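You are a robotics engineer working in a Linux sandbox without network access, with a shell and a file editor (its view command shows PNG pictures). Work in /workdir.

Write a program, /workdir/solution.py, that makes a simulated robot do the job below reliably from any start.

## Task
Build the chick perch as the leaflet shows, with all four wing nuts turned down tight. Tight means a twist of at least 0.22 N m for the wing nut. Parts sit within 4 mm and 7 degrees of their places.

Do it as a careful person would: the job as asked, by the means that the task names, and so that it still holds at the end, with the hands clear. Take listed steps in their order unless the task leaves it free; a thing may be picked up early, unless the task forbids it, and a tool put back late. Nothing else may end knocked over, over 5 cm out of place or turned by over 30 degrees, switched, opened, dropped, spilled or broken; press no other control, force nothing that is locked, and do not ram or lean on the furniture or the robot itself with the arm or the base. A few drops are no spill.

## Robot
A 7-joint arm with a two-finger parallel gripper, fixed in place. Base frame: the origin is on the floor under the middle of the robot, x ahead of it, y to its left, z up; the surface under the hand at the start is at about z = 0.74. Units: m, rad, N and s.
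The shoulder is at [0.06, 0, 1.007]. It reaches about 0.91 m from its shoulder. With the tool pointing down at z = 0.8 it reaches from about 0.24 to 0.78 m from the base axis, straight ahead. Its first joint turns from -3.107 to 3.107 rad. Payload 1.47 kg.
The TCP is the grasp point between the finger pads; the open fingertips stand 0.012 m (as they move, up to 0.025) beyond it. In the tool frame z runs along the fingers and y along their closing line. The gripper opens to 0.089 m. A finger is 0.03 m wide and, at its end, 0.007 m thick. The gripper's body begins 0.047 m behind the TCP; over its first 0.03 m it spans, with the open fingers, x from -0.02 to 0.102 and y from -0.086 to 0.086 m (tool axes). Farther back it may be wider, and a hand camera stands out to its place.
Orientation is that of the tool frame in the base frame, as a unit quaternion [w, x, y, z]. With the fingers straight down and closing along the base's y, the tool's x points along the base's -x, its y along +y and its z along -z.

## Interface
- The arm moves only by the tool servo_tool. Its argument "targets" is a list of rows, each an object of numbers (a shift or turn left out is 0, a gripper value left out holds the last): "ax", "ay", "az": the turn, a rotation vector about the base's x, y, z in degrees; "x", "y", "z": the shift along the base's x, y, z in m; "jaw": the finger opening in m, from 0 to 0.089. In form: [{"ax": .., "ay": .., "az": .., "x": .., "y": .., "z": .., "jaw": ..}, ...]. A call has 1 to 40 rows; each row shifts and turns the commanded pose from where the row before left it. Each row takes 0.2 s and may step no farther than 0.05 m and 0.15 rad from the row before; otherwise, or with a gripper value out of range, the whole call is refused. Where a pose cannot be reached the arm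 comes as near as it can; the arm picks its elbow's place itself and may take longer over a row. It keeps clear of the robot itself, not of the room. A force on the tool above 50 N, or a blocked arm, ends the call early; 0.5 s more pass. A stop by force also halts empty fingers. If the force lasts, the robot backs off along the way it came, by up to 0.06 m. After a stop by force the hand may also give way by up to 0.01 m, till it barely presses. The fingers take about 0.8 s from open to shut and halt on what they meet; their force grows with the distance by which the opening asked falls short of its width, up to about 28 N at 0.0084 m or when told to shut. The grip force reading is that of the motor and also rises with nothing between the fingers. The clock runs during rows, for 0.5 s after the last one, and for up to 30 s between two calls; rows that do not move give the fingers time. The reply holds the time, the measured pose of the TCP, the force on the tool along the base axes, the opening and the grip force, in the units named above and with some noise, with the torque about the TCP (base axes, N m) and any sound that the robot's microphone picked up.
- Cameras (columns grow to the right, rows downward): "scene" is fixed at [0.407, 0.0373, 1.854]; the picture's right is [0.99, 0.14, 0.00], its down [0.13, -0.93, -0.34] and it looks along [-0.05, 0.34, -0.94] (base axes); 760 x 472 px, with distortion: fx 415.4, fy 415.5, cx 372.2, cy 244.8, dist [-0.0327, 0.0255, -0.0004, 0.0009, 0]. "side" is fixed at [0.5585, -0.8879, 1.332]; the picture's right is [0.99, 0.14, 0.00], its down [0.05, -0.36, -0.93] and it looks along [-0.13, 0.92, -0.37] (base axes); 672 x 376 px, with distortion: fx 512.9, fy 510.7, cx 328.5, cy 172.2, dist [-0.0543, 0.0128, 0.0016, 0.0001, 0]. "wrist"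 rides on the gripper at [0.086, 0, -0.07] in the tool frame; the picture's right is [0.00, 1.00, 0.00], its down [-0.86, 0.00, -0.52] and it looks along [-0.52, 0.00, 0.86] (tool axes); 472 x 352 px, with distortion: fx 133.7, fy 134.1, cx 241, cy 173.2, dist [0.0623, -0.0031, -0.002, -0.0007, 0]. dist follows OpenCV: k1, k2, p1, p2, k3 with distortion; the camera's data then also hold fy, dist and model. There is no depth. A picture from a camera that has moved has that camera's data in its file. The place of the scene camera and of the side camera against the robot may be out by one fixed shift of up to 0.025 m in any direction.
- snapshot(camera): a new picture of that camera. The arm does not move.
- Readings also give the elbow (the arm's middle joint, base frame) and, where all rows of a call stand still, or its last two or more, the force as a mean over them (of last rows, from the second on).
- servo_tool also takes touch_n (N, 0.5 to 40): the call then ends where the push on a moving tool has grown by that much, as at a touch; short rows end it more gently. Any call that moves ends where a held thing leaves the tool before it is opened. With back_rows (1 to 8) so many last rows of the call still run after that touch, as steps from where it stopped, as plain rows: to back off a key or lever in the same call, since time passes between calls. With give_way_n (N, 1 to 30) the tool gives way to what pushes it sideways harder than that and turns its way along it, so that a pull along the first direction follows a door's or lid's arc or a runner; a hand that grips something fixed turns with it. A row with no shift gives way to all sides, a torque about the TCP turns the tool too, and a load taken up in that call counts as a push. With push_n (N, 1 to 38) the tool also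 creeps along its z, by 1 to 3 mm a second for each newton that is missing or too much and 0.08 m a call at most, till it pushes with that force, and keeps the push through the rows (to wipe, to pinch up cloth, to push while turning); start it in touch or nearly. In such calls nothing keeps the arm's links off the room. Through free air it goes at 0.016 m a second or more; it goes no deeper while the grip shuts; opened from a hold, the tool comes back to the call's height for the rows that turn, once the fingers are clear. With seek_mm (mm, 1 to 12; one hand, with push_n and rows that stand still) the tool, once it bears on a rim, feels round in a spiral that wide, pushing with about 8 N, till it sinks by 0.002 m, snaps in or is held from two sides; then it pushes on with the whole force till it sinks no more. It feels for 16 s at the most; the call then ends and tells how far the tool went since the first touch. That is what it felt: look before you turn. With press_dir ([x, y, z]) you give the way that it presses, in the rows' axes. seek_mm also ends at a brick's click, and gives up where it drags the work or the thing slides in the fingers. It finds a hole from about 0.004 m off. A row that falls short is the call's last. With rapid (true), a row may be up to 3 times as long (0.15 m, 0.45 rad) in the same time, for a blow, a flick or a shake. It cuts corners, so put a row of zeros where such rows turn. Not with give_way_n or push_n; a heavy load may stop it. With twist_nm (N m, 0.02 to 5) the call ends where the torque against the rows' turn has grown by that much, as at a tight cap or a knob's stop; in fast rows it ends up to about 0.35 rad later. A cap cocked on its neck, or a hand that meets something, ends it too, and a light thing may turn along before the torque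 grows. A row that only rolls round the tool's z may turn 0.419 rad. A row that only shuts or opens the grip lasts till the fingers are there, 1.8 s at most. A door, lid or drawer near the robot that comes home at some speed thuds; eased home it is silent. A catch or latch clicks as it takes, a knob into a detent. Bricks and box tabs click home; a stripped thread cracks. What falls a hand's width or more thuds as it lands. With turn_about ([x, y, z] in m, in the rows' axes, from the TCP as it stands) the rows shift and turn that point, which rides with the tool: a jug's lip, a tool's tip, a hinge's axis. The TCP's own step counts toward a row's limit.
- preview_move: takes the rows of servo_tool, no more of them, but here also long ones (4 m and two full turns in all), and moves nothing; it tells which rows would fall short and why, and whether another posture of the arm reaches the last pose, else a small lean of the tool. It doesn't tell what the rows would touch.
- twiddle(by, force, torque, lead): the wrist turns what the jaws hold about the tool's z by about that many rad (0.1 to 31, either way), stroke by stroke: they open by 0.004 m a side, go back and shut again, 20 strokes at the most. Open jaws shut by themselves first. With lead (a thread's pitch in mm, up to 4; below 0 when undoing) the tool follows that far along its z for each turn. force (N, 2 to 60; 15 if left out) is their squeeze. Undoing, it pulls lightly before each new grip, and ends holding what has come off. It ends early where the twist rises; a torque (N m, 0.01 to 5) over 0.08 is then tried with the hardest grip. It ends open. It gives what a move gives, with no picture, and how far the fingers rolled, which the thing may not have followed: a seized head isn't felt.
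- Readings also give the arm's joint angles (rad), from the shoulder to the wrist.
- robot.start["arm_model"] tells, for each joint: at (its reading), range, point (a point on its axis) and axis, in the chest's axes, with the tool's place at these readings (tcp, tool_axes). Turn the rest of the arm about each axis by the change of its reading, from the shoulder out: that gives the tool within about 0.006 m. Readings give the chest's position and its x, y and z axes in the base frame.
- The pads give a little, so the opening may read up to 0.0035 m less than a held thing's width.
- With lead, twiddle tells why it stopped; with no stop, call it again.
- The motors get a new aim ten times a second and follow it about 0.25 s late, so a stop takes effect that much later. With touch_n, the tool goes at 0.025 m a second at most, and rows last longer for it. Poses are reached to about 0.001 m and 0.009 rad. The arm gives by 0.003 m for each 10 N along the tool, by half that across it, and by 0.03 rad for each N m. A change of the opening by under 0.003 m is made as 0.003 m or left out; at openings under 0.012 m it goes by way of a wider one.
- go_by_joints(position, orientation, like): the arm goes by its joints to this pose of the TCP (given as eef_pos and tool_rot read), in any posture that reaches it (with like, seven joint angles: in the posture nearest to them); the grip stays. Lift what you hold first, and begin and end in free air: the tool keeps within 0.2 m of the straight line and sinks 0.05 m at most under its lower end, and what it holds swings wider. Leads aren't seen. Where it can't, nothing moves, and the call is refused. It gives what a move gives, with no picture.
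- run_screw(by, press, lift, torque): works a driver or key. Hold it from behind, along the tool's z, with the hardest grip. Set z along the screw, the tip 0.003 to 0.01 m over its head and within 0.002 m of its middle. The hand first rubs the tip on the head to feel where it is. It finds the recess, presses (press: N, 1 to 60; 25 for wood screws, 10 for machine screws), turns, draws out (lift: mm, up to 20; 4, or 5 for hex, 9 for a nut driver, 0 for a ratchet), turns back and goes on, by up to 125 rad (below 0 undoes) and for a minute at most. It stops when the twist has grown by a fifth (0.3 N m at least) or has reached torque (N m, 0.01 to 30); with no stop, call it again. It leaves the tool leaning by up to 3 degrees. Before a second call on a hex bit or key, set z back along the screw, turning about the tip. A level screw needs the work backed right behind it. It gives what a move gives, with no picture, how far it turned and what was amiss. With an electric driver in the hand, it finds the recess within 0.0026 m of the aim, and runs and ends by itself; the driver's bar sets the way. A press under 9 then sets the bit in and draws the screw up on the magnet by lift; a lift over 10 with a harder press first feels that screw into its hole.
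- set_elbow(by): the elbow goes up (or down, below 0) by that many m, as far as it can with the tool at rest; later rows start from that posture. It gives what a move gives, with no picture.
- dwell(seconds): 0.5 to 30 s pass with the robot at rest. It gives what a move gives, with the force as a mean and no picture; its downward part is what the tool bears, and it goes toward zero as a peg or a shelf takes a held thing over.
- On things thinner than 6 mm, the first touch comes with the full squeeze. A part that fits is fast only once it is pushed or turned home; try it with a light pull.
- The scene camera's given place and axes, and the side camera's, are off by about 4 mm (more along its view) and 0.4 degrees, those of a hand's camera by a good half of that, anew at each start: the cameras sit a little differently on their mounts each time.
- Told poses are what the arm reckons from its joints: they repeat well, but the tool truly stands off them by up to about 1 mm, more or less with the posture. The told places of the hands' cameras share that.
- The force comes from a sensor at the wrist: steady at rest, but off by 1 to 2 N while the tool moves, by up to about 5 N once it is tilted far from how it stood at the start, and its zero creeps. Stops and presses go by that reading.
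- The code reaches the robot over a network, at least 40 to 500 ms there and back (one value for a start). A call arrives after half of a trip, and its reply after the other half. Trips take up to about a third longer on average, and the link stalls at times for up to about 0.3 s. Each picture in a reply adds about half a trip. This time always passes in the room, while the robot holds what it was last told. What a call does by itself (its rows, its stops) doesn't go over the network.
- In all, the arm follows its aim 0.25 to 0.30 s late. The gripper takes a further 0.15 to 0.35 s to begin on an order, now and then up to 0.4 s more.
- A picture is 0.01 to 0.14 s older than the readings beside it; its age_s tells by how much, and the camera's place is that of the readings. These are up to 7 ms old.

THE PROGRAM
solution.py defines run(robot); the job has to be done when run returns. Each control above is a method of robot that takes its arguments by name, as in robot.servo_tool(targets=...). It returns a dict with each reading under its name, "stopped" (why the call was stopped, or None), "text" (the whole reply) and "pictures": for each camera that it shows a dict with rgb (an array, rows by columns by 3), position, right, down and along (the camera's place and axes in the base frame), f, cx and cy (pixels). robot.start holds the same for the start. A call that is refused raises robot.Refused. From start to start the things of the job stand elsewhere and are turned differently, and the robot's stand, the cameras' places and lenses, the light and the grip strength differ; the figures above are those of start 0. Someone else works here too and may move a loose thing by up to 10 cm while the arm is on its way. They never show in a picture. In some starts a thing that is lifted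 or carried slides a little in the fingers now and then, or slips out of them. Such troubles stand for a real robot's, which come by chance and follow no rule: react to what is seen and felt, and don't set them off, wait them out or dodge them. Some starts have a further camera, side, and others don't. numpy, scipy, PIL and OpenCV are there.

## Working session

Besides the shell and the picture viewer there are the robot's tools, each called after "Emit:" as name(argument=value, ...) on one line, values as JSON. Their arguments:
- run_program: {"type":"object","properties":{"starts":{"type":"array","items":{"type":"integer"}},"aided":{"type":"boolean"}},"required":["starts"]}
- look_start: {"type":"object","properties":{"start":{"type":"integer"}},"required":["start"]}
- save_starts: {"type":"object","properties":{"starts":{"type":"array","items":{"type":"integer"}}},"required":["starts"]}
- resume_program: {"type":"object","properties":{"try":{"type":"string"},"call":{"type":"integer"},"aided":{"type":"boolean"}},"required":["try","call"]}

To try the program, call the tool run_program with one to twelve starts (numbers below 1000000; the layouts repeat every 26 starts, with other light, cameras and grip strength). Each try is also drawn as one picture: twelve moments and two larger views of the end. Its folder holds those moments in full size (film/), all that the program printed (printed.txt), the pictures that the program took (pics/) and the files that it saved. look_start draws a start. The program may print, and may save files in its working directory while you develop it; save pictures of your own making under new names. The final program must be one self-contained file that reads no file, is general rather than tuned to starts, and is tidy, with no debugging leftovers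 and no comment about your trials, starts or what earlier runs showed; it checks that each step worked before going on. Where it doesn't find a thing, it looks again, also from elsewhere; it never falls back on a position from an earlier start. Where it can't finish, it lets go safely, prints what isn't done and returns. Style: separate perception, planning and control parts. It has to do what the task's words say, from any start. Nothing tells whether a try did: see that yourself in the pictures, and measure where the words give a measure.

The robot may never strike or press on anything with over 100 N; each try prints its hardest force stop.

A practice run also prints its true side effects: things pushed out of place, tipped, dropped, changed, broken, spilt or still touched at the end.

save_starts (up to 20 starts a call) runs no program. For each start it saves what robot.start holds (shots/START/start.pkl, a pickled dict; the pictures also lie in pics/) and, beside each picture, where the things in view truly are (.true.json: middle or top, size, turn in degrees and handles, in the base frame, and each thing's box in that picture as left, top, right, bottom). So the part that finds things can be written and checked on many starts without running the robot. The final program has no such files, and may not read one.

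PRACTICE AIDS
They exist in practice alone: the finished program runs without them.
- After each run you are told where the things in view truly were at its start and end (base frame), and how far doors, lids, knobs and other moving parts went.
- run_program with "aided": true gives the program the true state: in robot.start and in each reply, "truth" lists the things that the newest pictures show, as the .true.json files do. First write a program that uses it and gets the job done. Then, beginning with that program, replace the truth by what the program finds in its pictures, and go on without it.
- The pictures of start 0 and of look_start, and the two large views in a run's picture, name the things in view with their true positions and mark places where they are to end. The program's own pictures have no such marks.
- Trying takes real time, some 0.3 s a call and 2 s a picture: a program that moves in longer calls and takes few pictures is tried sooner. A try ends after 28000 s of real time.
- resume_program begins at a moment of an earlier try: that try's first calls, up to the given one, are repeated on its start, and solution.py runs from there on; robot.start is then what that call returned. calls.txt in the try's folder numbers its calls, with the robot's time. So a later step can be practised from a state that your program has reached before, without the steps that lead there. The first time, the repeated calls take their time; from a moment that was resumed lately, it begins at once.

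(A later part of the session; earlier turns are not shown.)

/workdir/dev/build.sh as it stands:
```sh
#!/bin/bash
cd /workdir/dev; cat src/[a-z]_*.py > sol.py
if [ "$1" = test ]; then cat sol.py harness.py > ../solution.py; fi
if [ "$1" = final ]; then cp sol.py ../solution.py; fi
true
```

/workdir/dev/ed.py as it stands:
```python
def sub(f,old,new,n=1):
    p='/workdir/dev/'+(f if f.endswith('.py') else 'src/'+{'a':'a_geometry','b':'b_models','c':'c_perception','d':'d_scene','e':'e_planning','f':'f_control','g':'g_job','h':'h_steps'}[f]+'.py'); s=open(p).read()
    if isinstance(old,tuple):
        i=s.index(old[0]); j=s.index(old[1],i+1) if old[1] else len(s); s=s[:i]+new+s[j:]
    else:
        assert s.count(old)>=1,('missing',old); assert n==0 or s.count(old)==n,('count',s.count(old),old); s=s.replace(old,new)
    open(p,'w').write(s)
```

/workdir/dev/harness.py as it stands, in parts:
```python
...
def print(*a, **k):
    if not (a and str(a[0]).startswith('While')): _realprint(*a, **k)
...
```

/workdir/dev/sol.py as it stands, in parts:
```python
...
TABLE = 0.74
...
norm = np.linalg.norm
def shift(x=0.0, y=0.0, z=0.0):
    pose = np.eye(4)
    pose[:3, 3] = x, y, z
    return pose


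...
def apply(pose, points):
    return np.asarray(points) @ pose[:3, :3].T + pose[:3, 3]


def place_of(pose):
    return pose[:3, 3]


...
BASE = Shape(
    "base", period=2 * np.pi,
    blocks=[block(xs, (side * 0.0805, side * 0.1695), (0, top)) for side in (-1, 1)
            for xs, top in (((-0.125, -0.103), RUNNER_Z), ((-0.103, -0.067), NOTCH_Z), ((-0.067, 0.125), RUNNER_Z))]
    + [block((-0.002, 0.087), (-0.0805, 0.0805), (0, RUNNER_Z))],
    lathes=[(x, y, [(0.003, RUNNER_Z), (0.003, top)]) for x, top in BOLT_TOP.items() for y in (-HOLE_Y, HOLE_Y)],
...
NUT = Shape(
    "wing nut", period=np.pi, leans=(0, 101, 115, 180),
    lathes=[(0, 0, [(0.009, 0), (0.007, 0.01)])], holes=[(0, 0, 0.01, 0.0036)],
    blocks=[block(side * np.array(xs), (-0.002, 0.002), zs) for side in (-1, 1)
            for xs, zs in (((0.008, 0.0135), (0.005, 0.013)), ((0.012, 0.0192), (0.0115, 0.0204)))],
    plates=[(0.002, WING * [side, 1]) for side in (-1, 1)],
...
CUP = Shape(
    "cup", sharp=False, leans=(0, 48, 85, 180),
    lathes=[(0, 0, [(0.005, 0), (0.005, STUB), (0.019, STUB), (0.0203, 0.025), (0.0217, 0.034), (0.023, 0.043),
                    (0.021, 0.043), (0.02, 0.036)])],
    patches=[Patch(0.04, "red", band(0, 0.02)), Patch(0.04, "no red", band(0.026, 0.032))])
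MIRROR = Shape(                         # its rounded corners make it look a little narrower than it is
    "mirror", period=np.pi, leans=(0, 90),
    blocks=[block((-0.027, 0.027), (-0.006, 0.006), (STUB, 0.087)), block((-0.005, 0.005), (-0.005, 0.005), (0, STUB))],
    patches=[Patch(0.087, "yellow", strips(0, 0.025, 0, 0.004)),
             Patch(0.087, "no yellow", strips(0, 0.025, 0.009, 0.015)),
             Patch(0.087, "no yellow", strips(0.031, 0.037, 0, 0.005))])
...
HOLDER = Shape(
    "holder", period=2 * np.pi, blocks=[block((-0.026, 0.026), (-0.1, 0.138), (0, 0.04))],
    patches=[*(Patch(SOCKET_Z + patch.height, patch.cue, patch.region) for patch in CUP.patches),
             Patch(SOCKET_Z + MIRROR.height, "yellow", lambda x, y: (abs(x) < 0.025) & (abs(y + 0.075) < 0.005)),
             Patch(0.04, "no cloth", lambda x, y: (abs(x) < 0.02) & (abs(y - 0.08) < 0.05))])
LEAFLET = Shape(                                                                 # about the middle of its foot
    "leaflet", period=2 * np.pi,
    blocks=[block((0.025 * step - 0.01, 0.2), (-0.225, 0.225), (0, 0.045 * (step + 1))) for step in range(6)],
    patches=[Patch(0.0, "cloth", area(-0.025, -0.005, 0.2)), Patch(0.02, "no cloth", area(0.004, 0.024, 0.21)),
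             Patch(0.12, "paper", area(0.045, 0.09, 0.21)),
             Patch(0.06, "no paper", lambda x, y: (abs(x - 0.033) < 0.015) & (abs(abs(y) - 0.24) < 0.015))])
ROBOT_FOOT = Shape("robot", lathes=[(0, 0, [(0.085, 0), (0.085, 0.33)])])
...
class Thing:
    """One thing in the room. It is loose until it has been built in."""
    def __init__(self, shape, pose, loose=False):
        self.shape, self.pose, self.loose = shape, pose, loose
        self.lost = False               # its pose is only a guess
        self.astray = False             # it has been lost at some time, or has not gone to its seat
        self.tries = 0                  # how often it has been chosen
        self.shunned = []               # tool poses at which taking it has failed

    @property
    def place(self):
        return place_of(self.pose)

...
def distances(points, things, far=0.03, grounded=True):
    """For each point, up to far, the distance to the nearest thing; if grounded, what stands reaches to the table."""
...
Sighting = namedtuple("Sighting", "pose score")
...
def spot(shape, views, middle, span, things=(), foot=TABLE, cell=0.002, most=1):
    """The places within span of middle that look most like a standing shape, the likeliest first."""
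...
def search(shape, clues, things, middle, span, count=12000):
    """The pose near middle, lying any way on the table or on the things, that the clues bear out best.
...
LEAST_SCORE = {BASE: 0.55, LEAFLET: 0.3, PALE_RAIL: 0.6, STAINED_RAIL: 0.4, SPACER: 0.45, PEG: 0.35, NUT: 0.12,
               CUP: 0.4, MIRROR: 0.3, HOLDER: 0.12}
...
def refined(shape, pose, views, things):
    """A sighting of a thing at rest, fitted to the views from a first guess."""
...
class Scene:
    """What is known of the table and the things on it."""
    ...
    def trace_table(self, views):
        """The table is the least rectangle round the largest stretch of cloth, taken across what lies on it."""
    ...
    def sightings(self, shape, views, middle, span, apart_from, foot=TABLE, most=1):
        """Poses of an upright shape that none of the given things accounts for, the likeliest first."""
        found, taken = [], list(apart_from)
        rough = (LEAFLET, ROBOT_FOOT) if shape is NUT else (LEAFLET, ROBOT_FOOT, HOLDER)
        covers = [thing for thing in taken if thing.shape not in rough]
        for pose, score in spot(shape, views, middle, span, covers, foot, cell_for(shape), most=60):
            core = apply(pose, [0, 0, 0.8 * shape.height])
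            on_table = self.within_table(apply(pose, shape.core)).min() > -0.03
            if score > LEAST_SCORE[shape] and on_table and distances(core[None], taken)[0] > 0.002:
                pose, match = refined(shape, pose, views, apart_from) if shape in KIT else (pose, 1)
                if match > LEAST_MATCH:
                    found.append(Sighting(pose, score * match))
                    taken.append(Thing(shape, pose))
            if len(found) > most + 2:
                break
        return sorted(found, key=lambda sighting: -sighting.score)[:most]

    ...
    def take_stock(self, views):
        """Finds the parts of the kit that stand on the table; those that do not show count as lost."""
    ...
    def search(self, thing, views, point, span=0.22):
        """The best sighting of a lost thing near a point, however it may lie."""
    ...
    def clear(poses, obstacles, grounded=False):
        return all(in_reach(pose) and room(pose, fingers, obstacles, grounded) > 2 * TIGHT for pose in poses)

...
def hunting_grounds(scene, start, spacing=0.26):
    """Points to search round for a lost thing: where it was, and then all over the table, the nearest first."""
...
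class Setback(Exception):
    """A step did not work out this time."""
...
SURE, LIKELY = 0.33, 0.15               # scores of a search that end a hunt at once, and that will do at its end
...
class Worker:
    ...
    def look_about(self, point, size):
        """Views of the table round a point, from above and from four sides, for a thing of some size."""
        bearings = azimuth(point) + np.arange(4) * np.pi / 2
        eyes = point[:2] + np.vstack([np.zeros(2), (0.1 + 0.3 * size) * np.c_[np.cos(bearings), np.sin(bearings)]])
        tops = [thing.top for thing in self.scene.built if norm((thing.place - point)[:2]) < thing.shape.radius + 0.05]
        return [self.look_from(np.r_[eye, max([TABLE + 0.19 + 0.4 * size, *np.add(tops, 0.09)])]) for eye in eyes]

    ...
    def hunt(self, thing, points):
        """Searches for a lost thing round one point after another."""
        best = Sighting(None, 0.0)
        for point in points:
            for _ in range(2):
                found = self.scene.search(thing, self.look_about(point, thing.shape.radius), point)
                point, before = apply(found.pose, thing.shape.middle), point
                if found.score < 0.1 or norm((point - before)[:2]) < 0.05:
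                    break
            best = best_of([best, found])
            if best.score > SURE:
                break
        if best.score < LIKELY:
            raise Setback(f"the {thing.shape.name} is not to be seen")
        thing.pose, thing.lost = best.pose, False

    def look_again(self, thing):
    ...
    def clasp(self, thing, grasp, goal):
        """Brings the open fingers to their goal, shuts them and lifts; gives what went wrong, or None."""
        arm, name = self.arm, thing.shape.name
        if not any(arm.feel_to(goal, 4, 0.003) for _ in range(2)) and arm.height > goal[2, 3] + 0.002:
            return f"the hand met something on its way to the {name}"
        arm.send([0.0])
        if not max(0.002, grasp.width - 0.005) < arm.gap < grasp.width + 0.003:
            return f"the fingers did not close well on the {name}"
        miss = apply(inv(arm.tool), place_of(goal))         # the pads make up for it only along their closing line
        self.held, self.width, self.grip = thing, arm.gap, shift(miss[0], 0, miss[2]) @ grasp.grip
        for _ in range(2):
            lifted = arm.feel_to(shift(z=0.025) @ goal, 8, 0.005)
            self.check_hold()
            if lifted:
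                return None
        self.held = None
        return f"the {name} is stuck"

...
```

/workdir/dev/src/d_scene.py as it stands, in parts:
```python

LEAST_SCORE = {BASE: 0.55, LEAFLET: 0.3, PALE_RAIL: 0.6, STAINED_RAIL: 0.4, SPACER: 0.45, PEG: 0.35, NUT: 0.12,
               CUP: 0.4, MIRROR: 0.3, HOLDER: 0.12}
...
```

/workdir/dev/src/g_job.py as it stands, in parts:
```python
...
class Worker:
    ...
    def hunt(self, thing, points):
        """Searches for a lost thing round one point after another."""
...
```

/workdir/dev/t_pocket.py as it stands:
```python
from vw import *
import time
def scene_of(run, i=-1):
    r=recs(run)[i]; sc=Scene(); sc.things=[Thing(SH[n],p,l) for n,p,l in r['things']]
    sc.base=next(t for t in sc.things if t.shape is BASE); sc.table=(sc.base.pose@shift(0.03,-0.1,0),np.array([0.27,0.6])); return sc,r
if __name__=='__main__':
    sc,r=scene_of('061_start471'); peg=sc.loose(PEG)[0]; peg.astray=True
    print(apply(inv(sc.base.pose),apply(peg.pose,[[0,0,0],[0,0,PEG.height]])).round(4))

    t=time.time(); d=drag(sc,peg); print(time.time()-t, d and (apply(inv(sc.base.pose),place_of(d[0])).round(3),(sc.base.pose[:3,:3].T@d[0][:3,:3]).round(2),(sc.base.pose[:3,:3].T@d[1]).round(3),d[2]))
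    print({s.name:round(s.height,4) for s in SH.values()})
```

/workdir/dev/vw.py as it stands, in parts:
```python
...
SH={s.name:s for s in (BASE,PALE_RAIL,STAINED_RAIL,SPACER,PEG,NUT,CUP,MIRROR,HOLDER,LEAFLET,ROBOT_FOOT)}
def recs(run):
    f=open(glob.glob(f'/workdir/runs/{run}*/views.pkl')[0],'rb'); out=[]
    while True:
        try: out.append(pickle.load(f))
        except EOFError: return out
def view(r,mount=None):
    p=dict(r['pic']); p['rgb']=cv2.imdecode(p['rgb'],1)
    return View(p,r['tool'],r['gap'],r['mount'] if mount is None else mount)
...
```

View /workdir/v/a.png

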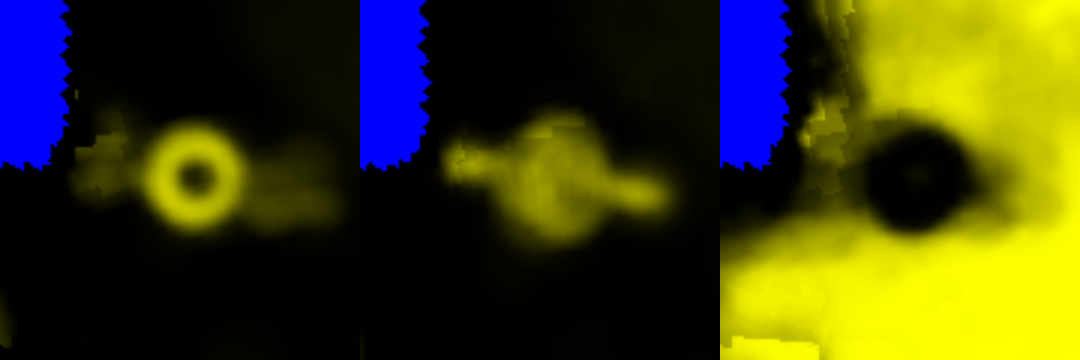

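```bash
cd /workdir/dev; cp -r src src_bak13; cat > e1.py <<'E'
from ed import sub
sub('d', '''            if score > LEAST_SCORE[shape] and on_table and distances(core[None], taken)[0] > 0.002:
''', '''            outdone = sum(sighting.score > score for sighting in found) >= most
            if score > LEAST_SCORE[shape] and on_table and not outdone and distances(core[None], taken)[0] > 0.002:
''')
sub('d', '''            if len(found) > most + 2:
                break
''', '')
sub('b', '''        self.shunned = []               # tool poses at which taking it has failed
''', '''        self.shunned = []               # tool poses at which taking it has failed
        self.leads = []                 # where hunts have ended since it was last in the hand
''')
sub('g', ('''        best = Sighting(None, 0.0)
        for point in points:''', '''        thing.pose, thing.lost = best.pose, False
'''), '''        def trust(sighting):
            """A sighting counts less where earlier ones have led to nothing."""
            return sighting.score * 0.75 ** sum(norm(place_of(sighting.pose) - lead) < 0.15 for lead in thing.leads)

        likely = []
        for point in points:
            for _ in range(2):
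                found = self.scene.search(thing, self.look_about(point, thing.shape.radius), point)
                point, before = apply(found.pose, thing.shape.middle), point
                if found.score < 0.1 or norm((point - before)[:2]) < 0.05:
                    break
            if found.score > LIKELY:
                likely.append(found)
            if trust(found) > SURE:
                break
        if not likely:
            raise Setback(f"the {thing.shape.name} is not to be seen")
        thing.pose, thing.lost = max(likely, key=trust).pose, False
        thing.leads.append(thing.place)
''')
sub('g', '''        self.held, self.width, self.grip = thing, arm.gap, shift(miss[0], 0, miss[2]) @ grasp.grip
''', '''        self.held, self.width, self.grip = thing, arm.gap, shift(miss[0], 0, miss[2]) @ grasp.grip
        thing.leads.clear()
''')
E
cat ed.py; python3 e1.py; ./build.sh; diff -ru src_bak13 src; cat ev.sh; head -50 ev2.py
```

```text
def sub(f,old,new,n=1):
    p='/workdir/dev/'+(f if f.endswith('.py') else 'src/'+{'a':'a_geometry','b':'b_models','c':'c_perception','d':'d_scene','e':'e_planning','f':'f_control','g':'g_job','h':'h_steps'}[f]+'.py'); s=open(p).read()
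    if isinstance(old,tuple):
        i=s.index(old[0]); j=s.index(old[1],i+1) if old[1] else len(s); s=s[:i]+new+s[j:]
    else:
        assert s.count(old)>=1,('missing',old); assert n==0 or s.count(old)==n,('count',s.count(old),old); s=s.replace(old,new)
    open(p,'w').write(s)
diff -ru src_bak13/b_models.py src/b_models.py
--- src_bak13/b_models.py	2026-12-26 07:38:57.678708253 +0000
+++ src/b_models.py	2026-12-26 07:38:57.700091689 +0000
@@ -262,6 +262,7 @@
         self.astray = False             # it has been lost at some time, or has not gone to its seat
         self.tries = 0                  # how often it has been chosen
         self.shunned = []               # tool poses at which taking it has failed
+        self.leads = []                 # where hunts have ended since it was last in the hand
 
     @property
     def place(self):
diff -ru src_bak13/d_scene.py src/d_scene.py
--- src_bak13/d_scene.py	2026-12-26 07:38:57.678560853 +0000
+++ src/d_scene.py	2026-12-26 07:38:57.699869648 +0000
@@ -145,13 +145,12 @@
         for pose, score in spot(shape, views, middle, span, covers, foot, cell_for(shape), most=60):
             core = apply(pose, [0, 0, 0.8 * shape.height])
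             on_table = self.within_table(apply(pose, shape.core)).min() > -0.03
-            if score > LEAST_SCORE[shape] and on_table and distances(core[None], taken)[0] > 0.002:
+            outdone = sum(sighting.score > score for sighting in found) >= most
+            if score > LEAST_SCORE[shape] and on_table and not outdone and distances(core[None], taken)[0] > 0.002:
                 pose, match = refined(shape, pose, views, apart_from) if shape in KIT else (pose, 1)
                 if match > LEAST_MATCH:
                     found.append(Sighting(pose, score * match))
                     taken.append(Thing(shape, pose))
-            if len(found) > most + 2:
-                break
         return sorted(found, key=lambda sighting: -sighting.score)[:most]
 
     def find_holder(self, views):
diff -ru src_bak13/g_job.py src/g_job.py
--- src_bak13/g_job.py	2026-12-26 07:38:57.678898873 +0000
+++ src/g_job.py	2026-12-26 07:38:57.700312269 +0000
@@ -138,18 +138,25 @@
 
     def hunt(self, thing, points):
         """Searches for a lost thing round one point after another."""
-        best = Sighting(None, 0.0)
+        def trust(sighting):
+            """A sighting counts less where earlier ones have led to nothing."""
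+            return sighting.score * 0.75 ** sum(norm(place_of(sighting.pose) - lead) < 0.15 for lead in thing.leads)
+
+        likely = []
         for point in points:
             for _ in range(2):
                 found = self.scene.search(thing, self.look_about(point, thing.shape.radius), point)
                 point, before = apply(found.pose, thing.shape.middle), point
                 if found.score < 0.1 or norm((point - before)[:2]) < 0.05:
                     break
-            best = best_of([best, found])
-            if best.score > SURE:
+            if found.score > LIKELY:
+                likely.append(found)
+            if trust(found) > SURE:
                 break
-        if best.score < LIKELY:
+        if not likely:
             raise Setback(f"the {thing.shape.name} is not to be seen")
+        thing.pose, thing.lost = max(likely, key=trust).pose, False
+        thing.leads.append(thing.place)
         thing.pose, thing.lost = best.pose, False
 
     def look_again(self, thing):
@@ -223,6 +230,7 @@
             return f"the fingers did not close well on the {name}"
         miss = apply(inv(arm.tool), place_of(goal))         # the pads make up for it only along their closing line
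         self.held, self.width, self.grip = thing, arm.gap, shift(miss[0], 0, miss[2]) @ grasp.grip
+        thing.leads.clear()
         for _ in range(2):
             lifted = arm.feel_to(shift(z=0.025) @ goal, 8, 0.005)
             self.check_hold()
#!/bin/bash
# ev.sh run fromcall tocall : events between calls
awk -v a=$2 -v b=$3 '/^      #/{n=substr($1,2)+0} n>=a&&n<=b&&(/SEARCH|!!|grasp cost|SEAT/||/  > (take|drag_out|set_down|let_go|hunt)/){print n":"$0}' /workdir/runs/$1*/log.txt | sed -E 's/ +/ /g; s/\[ /[/g; s/wing nut/nut/; s/score //; s/stained rail/rail/' | cut -c1-120
from util import survey,SS,save
from sol import *
import time,pickle
np.set_printoptions(precision=2,suppress=True,linewidth=220)
cal=pickle.load(open('cal.pkl','rb'))
N={'pale rail':(PALE_RAIL,1),'stained rail':(STAINED_RAIL,2),'round spacer':(SPACER,6),'wooden peg':(PEG,2),'wing nut':(NUT,4),'treat cup':(CUP,1),'small mirror':(MIRROR,1)}
res={n:[] for n in N}
for s in SS:
    D,B,tr=survey(s); m,Bf=cal[s]
    V=[View(p,T,0.089,m) for tag,T,p in D][5:]
    for n,(sh,k) in N.items():
        t0=time.time(); foot=TABLE+(SOCKET_Z if sh in (CUP,MIRROR) else 0)
        c=spot(sh,V,place_of(Bf),0.7,foot,cell=0.003 if 'rail' in n else 0.0015 if sh is NUT else 0.002,most=k+12)
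        T=[np.array(t['centre']) for t in tr if t['name']==n]
        keep=[]
        for q in c:
            if all(norm(place_of(q.pose)-place_of(o.pose))>0.03 for o in keep): keep.append(q)
        err=[min(norm((place_of(q.pose)-t)[:2]) for t in T)*1e3 for q in keep]
        good=[q.score for q,e in zip(keep,err) if e<7]; bad=[(q.score,apply(inv(B),place_of(q.pose))[:2]) for q,e in zip(keep,err) if e>=7]
        if sh is NUT: good.append(bad.pop(0)[0])
        res[n].append(f"{s}:{len(good)} {min(good+[9]):.2f}/{bad[0][0]:.2f} e{max([e for e in err if e<7]+[0]):.0f}"+(str(bad[0][1]) if bad[0][0]>0.6*min(good+[9]) else ''))
    print(round(time.time()-t0,1),end=' ')
print()
for n in N: print(n,' | '.join(res[n]))
```

```bash
cd /workdir; grep -h "SEARCH" runs/0[4-6]*/log.txt | python3 -c "
import sys,re,collections,numpy as np
D=collections.defaultdict(list)
for l in sys.stdin:
    m=re.search(r'SEARCH (.*) score (\S+) at .*? lean \d+ ?(?:err\[(.*?)\])?',l)
    if m.group(3) and np.linalg.norm([float(x) for x in m.group(3).split()])<8: D[m.group(1)].append(float(m.group(2)))
for k,v in D.items(): print(k,len(v),np.percentile(v,[0,5,25,50,75,100]).round(2))
"; cd runs/063_start486; grep -n -B3 -A12 "CHAOS" log.txt | cut -c1-170 | head -30
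```

```text
stained rail 65 [0.11 0.32 0.44 0.6  0.76 0.86]
wing nut 49 [0.45 0.5  0.6  0.66 0.7  0.77]
spacer 51 [0.49 0.6  0.73 0.76 0.78 0.84]
cup 15 [0.34 0.44 0.6  0.63 0.68 0.79]
mirror 21 [0.18 0.19 0.22 0.26 0.34 0.64]
peg 106 [0.11 0.2  0.28 0.32 0.44 0.68]
pale rail 66 [0.16 0.22 0.28 0.31 0.52 0.89]
884-      #500 servo 1 [0. 0. 0. 0.] [0.0]  -> [611.7 257.2 813.2] F [0.15, -0.09, 0.06] T [0.03, 0.02, 0.02] g 0.0439 q [ 42  39 -21  16  15]  
885-      #501 servo 6 [ 0.  0. 25.  0.]  {'touch_n': 8} -> [611.2 257.3 838.6] F [0.1, -0.1, -0.1] T [0.04, 0.05, 0.01] g 0.0439 q [ 42  36 -22  15  16]  
886-  > present base   t=1141
887:!! CHAOS cup 25 31
888-      #503 servo 31 [-317.8  127.1   89.6   89.8]   -> [262.8 372.6 928.1] F [-0.01, -0.1, -0.01] T [0.05, 0.01, 0.02] g 0.0 q [ 72  -6 -10  -1 -28] chaos heard: thud
889-      #504 servo 3 [0. 0. 0. 0.]   -> [262.7 372.6 928.1] F [-0.01, -0.11, -0.02] T [0.06, 0.05, 0.02] g 0.0 q [ 72  -6 -10  -1 -28]  
890-!! SETBACK the cup slipped out of the fingers
891-  > recover  t=1151
892-      #505 servo 10 [ 0.  0. 40.  0.]  {'touch_n': 6} -> [262.6 372.8 968.3] F [0.2, 0.1, 0.1] T [0.03, 0.05, 0.01] g 0.0 q [ 71  -8  -9  -1 -28]  
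893-      #506 servo 14 [-21.8 -39.3 122.3 -28.8]   -> [ 241.   333.3 1090.4] F [0.01, -0.09, -0.01] T [0.04, 0.05, 0.03] g 0.0 q [ 70 -19  -7  -2   2]  
894-      #507 servo 1 [0. 0. 0. 0.]   -> [ 241.1  333.3 1090.4] F [0.09, 0.03, 0.1] T [0.06, 0.04, 0.03] g 0.0 q [ 70 -19  -7  -2   2]  
895-      #508 go_by 0 [0. 0. 0. 0.]  {'position': [0.25097170301577043, 0.35146807628468396, 1.09], 'orientation': [5.262828353397058e-17, 0.8594850951411043, 0.51116080
896-  > plug cup    t=1159
897-  > fetch cup   t=1159
898-  > locate cup t=1159
899-  > hunt cup  t=1159
```

```bash
cd /workdir; grep -H "SEARCH" runs/0[4-6]*/log.txt | python3 -c "
import sys,re,collections,numpy as np
D=collections.defaultdict(lambda:collections.defaultdict(float))
for l in sys.stdin:
    m=re.search(r'runs/(\S+)/log.*SEARCH (.*) score (\S+) at .*? lean \d+ ?(?:err\[(.*?)\])?',l)
    if not m.group(4) or np.linalg.norm([float(x) for x in m.group(4).split()])>25: D[m.group(2)][m.group(1)]=max(D[m.group(2)][m.group(1)],float(m.group(3)))
for k,v in D.items(): print(k,sorted(v.values()))
"
```

```text
wing nut [0.29, 0.4, 0.59, 0.64, 0.66, 0.68, 0.69, 0.69, 0.71, 0.72]
peg [0.14, 0.21, 0.22, 0.23, 0.25, 0.26, 0.27, 0.27, 0.3, 0.33, 0.35]
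pale rail [0.05, 0.08, 0.11, 0.33, 0.33, 0.33, 0.83]
stained rail [0.25, 0.27]
cup [0.15, 0.16, 0.17, 0.18]
mirror [0.15, 0.31]
```

```bash
cd /workdir/dev; cat > e1.py <<'E'
from ed import sub
sub('b', "self.leads = []                 # where hunts have ended since it was last in the hand",
         "self.leads = {}                 # for each try since it was last held, where the hunt for it has ended")
sub('g', '''        thing.leads.append(thing.place)
        thing.pose, thing.lost = best.pose, False
''', '')
sub('g', '''            """A sighting counts less where earlier ones have led to nothing."""
            return sighting.score * 0.75 ** sum(norm(place_of(sighting.pose) - lead) < 0.15 for lead in thing.leads)
''', '''            """A sighting counts less where earlier tries have come to nothing."""
            failed = (lead for tried, lead in thing.leads.items() if tried < thing.tries)
            return sighting.score * 0.75 ** sum(norm(place_of(sighting.pose) - lead) < 0.15 for lead in failed)
''')
sub('g', '''                self.hunt(thing, hunting_grounds(scene, thing.middle))
''', '''                self.hunt(thing, hunting_grounds(scene, thing.middle))
                thing.leads[thing.tries] = thing.place
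''')
E
python3 e1.py; ./build.sh; sed -n '/def hunt(/,/def sight_base/p' src/g_job.py
cat > e5.py <<'E'
# re-run take_stock on the survey views of logged runs; compare with the start truth
from t_pocket import *
import sys,time,re
from multiprocessing import Pool
NM={'spacer':'round spacer','peg':'wooden peg','cup':'treat cup','mirror':'small mirror'}
def job(d):
    run=d.split('/')[-1]
    try:
        L=open(d+'/log.txt').read().split('\n'); R=recs(run)
        k=next(i for i,l in enumerate(L) if 'fit holder' in l); n=sum(l.startswith('    view') for l in L[:k])
        r=R[n]
    except Exception as e: return None
    V=[view(x,r['mount']) for x in R[:n]]
    sc=Scene(); sc.trace_table(V[:6]); old=[(SH[a],p) for a,p,l in r['things']]
    sc.things=[Thing(s,p,l) for (s,p),(a,_,l) in zip(old,r['things']) if s in (ROBOT_FOOT,BASE,LEAFLET,HOLDER,CUP,MIRROR)]
    t=time.process_time(); sc.take_stock(V); t=time.process_time()-t
    ch=[]
    for th in sc.things:
        dd=min(norm(place_of(p)-th.place) for s,p in old if s is th.shape)
        if dd>0.004 or th.lost: ch.append((th.shape.name,th.place.round(3).tolist(),th.lost))
    return run,round(t),ch
if __name__=='__main__':
    ds=sorted(glob.glob('/workdir/runs/06[1-3]*_start*')+glob.glob('/workdir/runs/05[0-3]*_start*')+glob.glob('/workdir/runs/04[6-9]*_start*'))
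    with Pool(4) as p: out=[o for o in p.map(job,ds,1) if o]
    print(len(out),'max cpu',max(o[1] for o in out))
    for o in out:
        if o[2]: print(o)
E
OMP_NUM_THREADS=1 timeout 570 python3 e5.py
```

```text
    def hunt(self, thing, points):
        """Searches for a lost thing round one point after another."""
        def trust(sighting):
            """A sighting counts less where earlier tries have come to nothing."""
            failed = (lead for tried, lead in thing.leads.items() if tried < thing.tries)
            return sighting.score * 0.75 ** sum(norm(place_of(sighting.pose) - lead) < 0.15 for lead in failed)

        likely = []
        for point in points:
            for _ in range(2):
                found = self.scene.search(thing, self.look_about(point, thing.shape.radius), point)
                point, before = apply(found.pose, thing.shape.middle), point
                if found.score < 0.1 or norm((point - before)[:2]) < 0.05:
                    break
            if found.score > LIKELY:
                likely.append(found)
            if trust(found) > SURE:
                break
        if not likely:
            raise Setback(f"the {thing.shape.name} is not to be seen")
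        thing.pose, thing.lost = max(likely, key=trust).pose, False

    def look_again(self, thing):
        """Searches round the place of a thing that is in doubt; if it does not show there, it stays lost."""
        thing.lose()
        with suppress(Setback):
            self.hunt(thing, [thing.middle])

    def locate(self, thing):
        """Checks from close by where a loose thing and its neighbours are, hunting for any that is gone."""
        scene = self.scene
        for _ in range(3):
            if thing.lost:
                self.hunt(thing, hunting_grounds(scene, thing.middle))
                thing.leads[thing.tries] = thing.place
            view = self.look_from(np.r_[thing.middle[:2], thing.top + 0.115 + 0.9 * thing.shape.radius])
            scene.check(thing, view)
            for other in scene.gone_from(view):
                self.look_again(other)
            if not thing.lost:
                return view
        raise Setback(f"the {thing.shape.name} is not where it seemed to be")

    def sight_base(self, views, about):
```

```bash
cd /workdir/dev; nproc; uptime; pkill -f e5.py; python3 - <<'E'
s=open('e5.py').read()
i=s.index("    with Pool(4)")
s=s[:i]+"""    ds=[d for d in ds if '063_start488' in d]+[d for d in ds[::-1] if '063_start488' not in d]
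    with Pool(4) as p:
        for o in p.imap_unordered(job,ds):
            if o: print(o,flush=True)
"""
open('e5.py','w').write(s)
E
OMP_NUM_THREADS=1 nohup python3 e5.py > e5.out 2>&1 &
sleep 200; cat e5.out
```

```text
2
 07:49:39 up 17:28,  0 users,  load average: 5.60, 5.58, 3.52
('063_start489', 21, [])
('063_start491', 22, [])
('063_start488', 24, [('wing nut', [0.617, -0.11, 0.74], False)])
('063_start490', 26, [('wing nut', [0.353, 0.565, 0.72], True)])
('063_start487', 22, [])
('063_start486', 23, [])
('062_start485', 26, [])
('062_start484', 27, [])
('062_start483', 22, [])
('062_start481', 23, [])
('062_start482', 23, [])
('062_start480', 21, [])
('062_start479', 19, [])
('061_start477', 21, [])
('062_start478', 21, [])
```

```bash
cd /workdir/runs/063_start490; grep -m1 "spot wing nut" log.txt; grep -n "SEARCH wing\|> screw_nut\|SETBACK" log.txt | cut -c1-130; cd /workdir/dev; cat > e2.py <<'E'
from t_pocket import *
R=recs('063_start490'); L=open('/workdir/runs/063_start490/log.txt').read().split('\n')
k=next(i for i,l in enumerate(L) if 'fit holder' in l); n=sum(l.startswith('    view') for l in L[:k])
m=R[n]['mount']; V=[view(r,m) for r in R[:n]]
sc,r=scene_of('063_start490',n)
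print([(t.place.round(3)) for t in sc.things if t.shape is NUT])
th=[t for t in sc.things if t.shape is not NUT]
cov=[t for t in th if t.shape not in(LEAFLET,ROBOT_FOOT)]
for pose,s in spot(NUT,V,np.array([0.4,0.4,0.74]),0.7,cov,TABLE,0.0015,most=6): print(place_of(pose).round(3),round(s,3),round(refined(NUT,pose,V,th).score,2), distances(apply(pose,[[0,0,0.8*NUT.height]]),th))
E
OMP_NUM_THREADS=1 python3 e2.py
```

```text
    spot wing nut [0.16, 0.11, 0.11]
666:  > screw_nut    t=798
684:    SEARCH wing nut score 0.55 at [528.5 409.3 750.2] lean 0 notruth
696:    SEARCH wing nut score 0.64 at [527.  409.3 750.8] lean 0 notruth
741:!! SETBACK the wing nut slipped out of the fingers
747:  > screw_nut    t=926
765:    SEARCH wing nut score 0.64 at [537.7  38.3 750.6] lean 0 notruth
816:  > screw_nut    t=1047
877:  > screw_nut    t=1163
933:  > screw_nut    t=1270
1036:!! SETBACK the cup slipped out of the fingers
[array([0.704, 0.241, 0.74 ]), array([0.547, 0.154, 0.74 ]), array([0.315, 0.186, 0.74 ]), array([0.356, 0.564, 0.72 ])]
[0.704 0.24  0.74 ] 0.226 0.63 [0.03]
[0.316 0.187 0.74 ] 0.21 0.56 [0.03]
[0.547 0.154 0.74 ] 0.174 0.64 [0.03]
[0.528 0.411 0.74 ] 0.111 0.65 [0.02280225]
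[0.163 1.046 0.74 ] 0.082 0.0 [0.03]
[0.168 1.033 0.74 ] 0.072 0.0 [0.03]
```

```bash
cd /workdir/dev; tail -n +16 e5.out; pkill -f e5.py; sed -i 's/NUT: 0.12,/NUT: 0.06,/' src/d_scene.py; ./build.sh; sed -i 's/Pool(4)/Pool(2)/' e5.py; OMP_NUM_THREADS=1 nohup python3 e5.py > e5.out 2>&1 &
sleep 560; cd /workdir/dev; wc -l e5.out; grep -v "\[\])" e5.out; cut -d, -f2 e5.out | sort -n | tail -1
```

```text
('061_start476', 24, [])
('061_start475', 22, [])
('061_start474', 22, [])
48 e5.out
('063_start488', 24, [('wing nut', [0.617, -0.11, 0.74], False)])
('063_start490', 26, [('wing nut', [0.527, 0.41, 0.74], False)])
('061_start473', 24, [('wing nut', [0.612, -0.092, 0.741], False)])
('053_start442', 21, [('peg', [0.636, 0.207, 0.74], False)])
('050_start416', 24, [('peg', [0.51, 0.332, 0.74], False)])
 26
```

```bash
cd /workdir/dev; pkill -f e5.py; cat > e2.py <<'E'
from t_pocket import *
for run,nm,tn in(('061_start473','wing nut','wing nut'),('053_start442','peg','wooden peg'),('050_start416','peg','wooden peg')):
    R=recs(run); L=open(f'/workdir/runs/{run}/log.txt').read().split('\n')
    k=next(i for i,l in enumerate(L) if 'fit holder' in l); n=sum(l.startswith('    view') for l in L[:k])
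    print(run,[p[:3,3].round(3).tolist() for a,p,l in R[n]['things'] if a==nm],next(l for l in L if 'spot '+nm in l))
    print('  true',{(*t['centre'],t['tilt']) for r in R[:n] for t in r['truth'] or [] if t['name']==tn})
    print('  ',[l.strip()[:80] for l in L if 'SEARCH '+nm in l][:3])
E
OMP_NUM_THREADS=1 python3 e2.py
```

```text
061_start473 [[0.277, 0.1, 0.74], [0.589, -0.35, 0.74], [0.328, -0.062, 0.74], [0.601, 0.149, 0.72]]     spot wing nut [0.18, 0.15, 0.14]
  true {(0.277, 0.101, 0.75, 0), (0.328, -0.062, 0.75, 0), (0.587, -0.352, 0.75, 0)}
   ['SEARCH wing nut score 0.31 at [416.7 290.1 788.2] lean 180 notruth', 'SEARCH wing nut score 0.31 at [381.4 182.  806.6] lean 92 notruth', 'SEARCH wing nut score 0.30 at [414.1 291.5 788.3] lean 180 notruth']
053_start442 [[0.608, 0.06, 0.74], [0.656, 0.24, 0.74]]     spot peg [0.69, 0.21]
  true {(0.519, 0.324, 0.765, 32), (0.608, 0.061, 0.767, 0)}
   ['SEARCH peg score 0.23 at [522.8 344.9 778.2] lean 83 err[ 3.8 20.9 13.2] yaw0.0 ', 'SEARCH peg score 0.40 at [519.8 322.8 764.9] lean 32 err[ 0.8 -1.2 -0.1] yaw0.0 ']
050_start416 [[0.607, 0.062, 0.74], [0.697, 0.148, 0.74]]     spot peg [0.69, 0.19]
  true {(0.519, 0.324, 0.765, 32), (0.608, 0.061, 0.767, 0)}
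   ['SEARCH peg score 0.20 at [523.6 314.6 767.3] lean 17 err[ 4.6 -9.4  2.3] yaw0.0 ', 'SEARCH peg score 0.31 at [518.7 323.8 765.1] lean 32 err[-0.3 -0.2  0.1] yaw0.0 ', 'SEARCH peg score 0.13 at [672.4 223.4 786.7] lean 82 notruth']
```

```bash
cd /workdir/dev; sed -i "s/^CHAOS = .*/CHAOS = {}/" harness.py; ./build.sh test; awk 'length>120{print FILENAME": "FNR}' src/*.py
```

```text
(no output)
```

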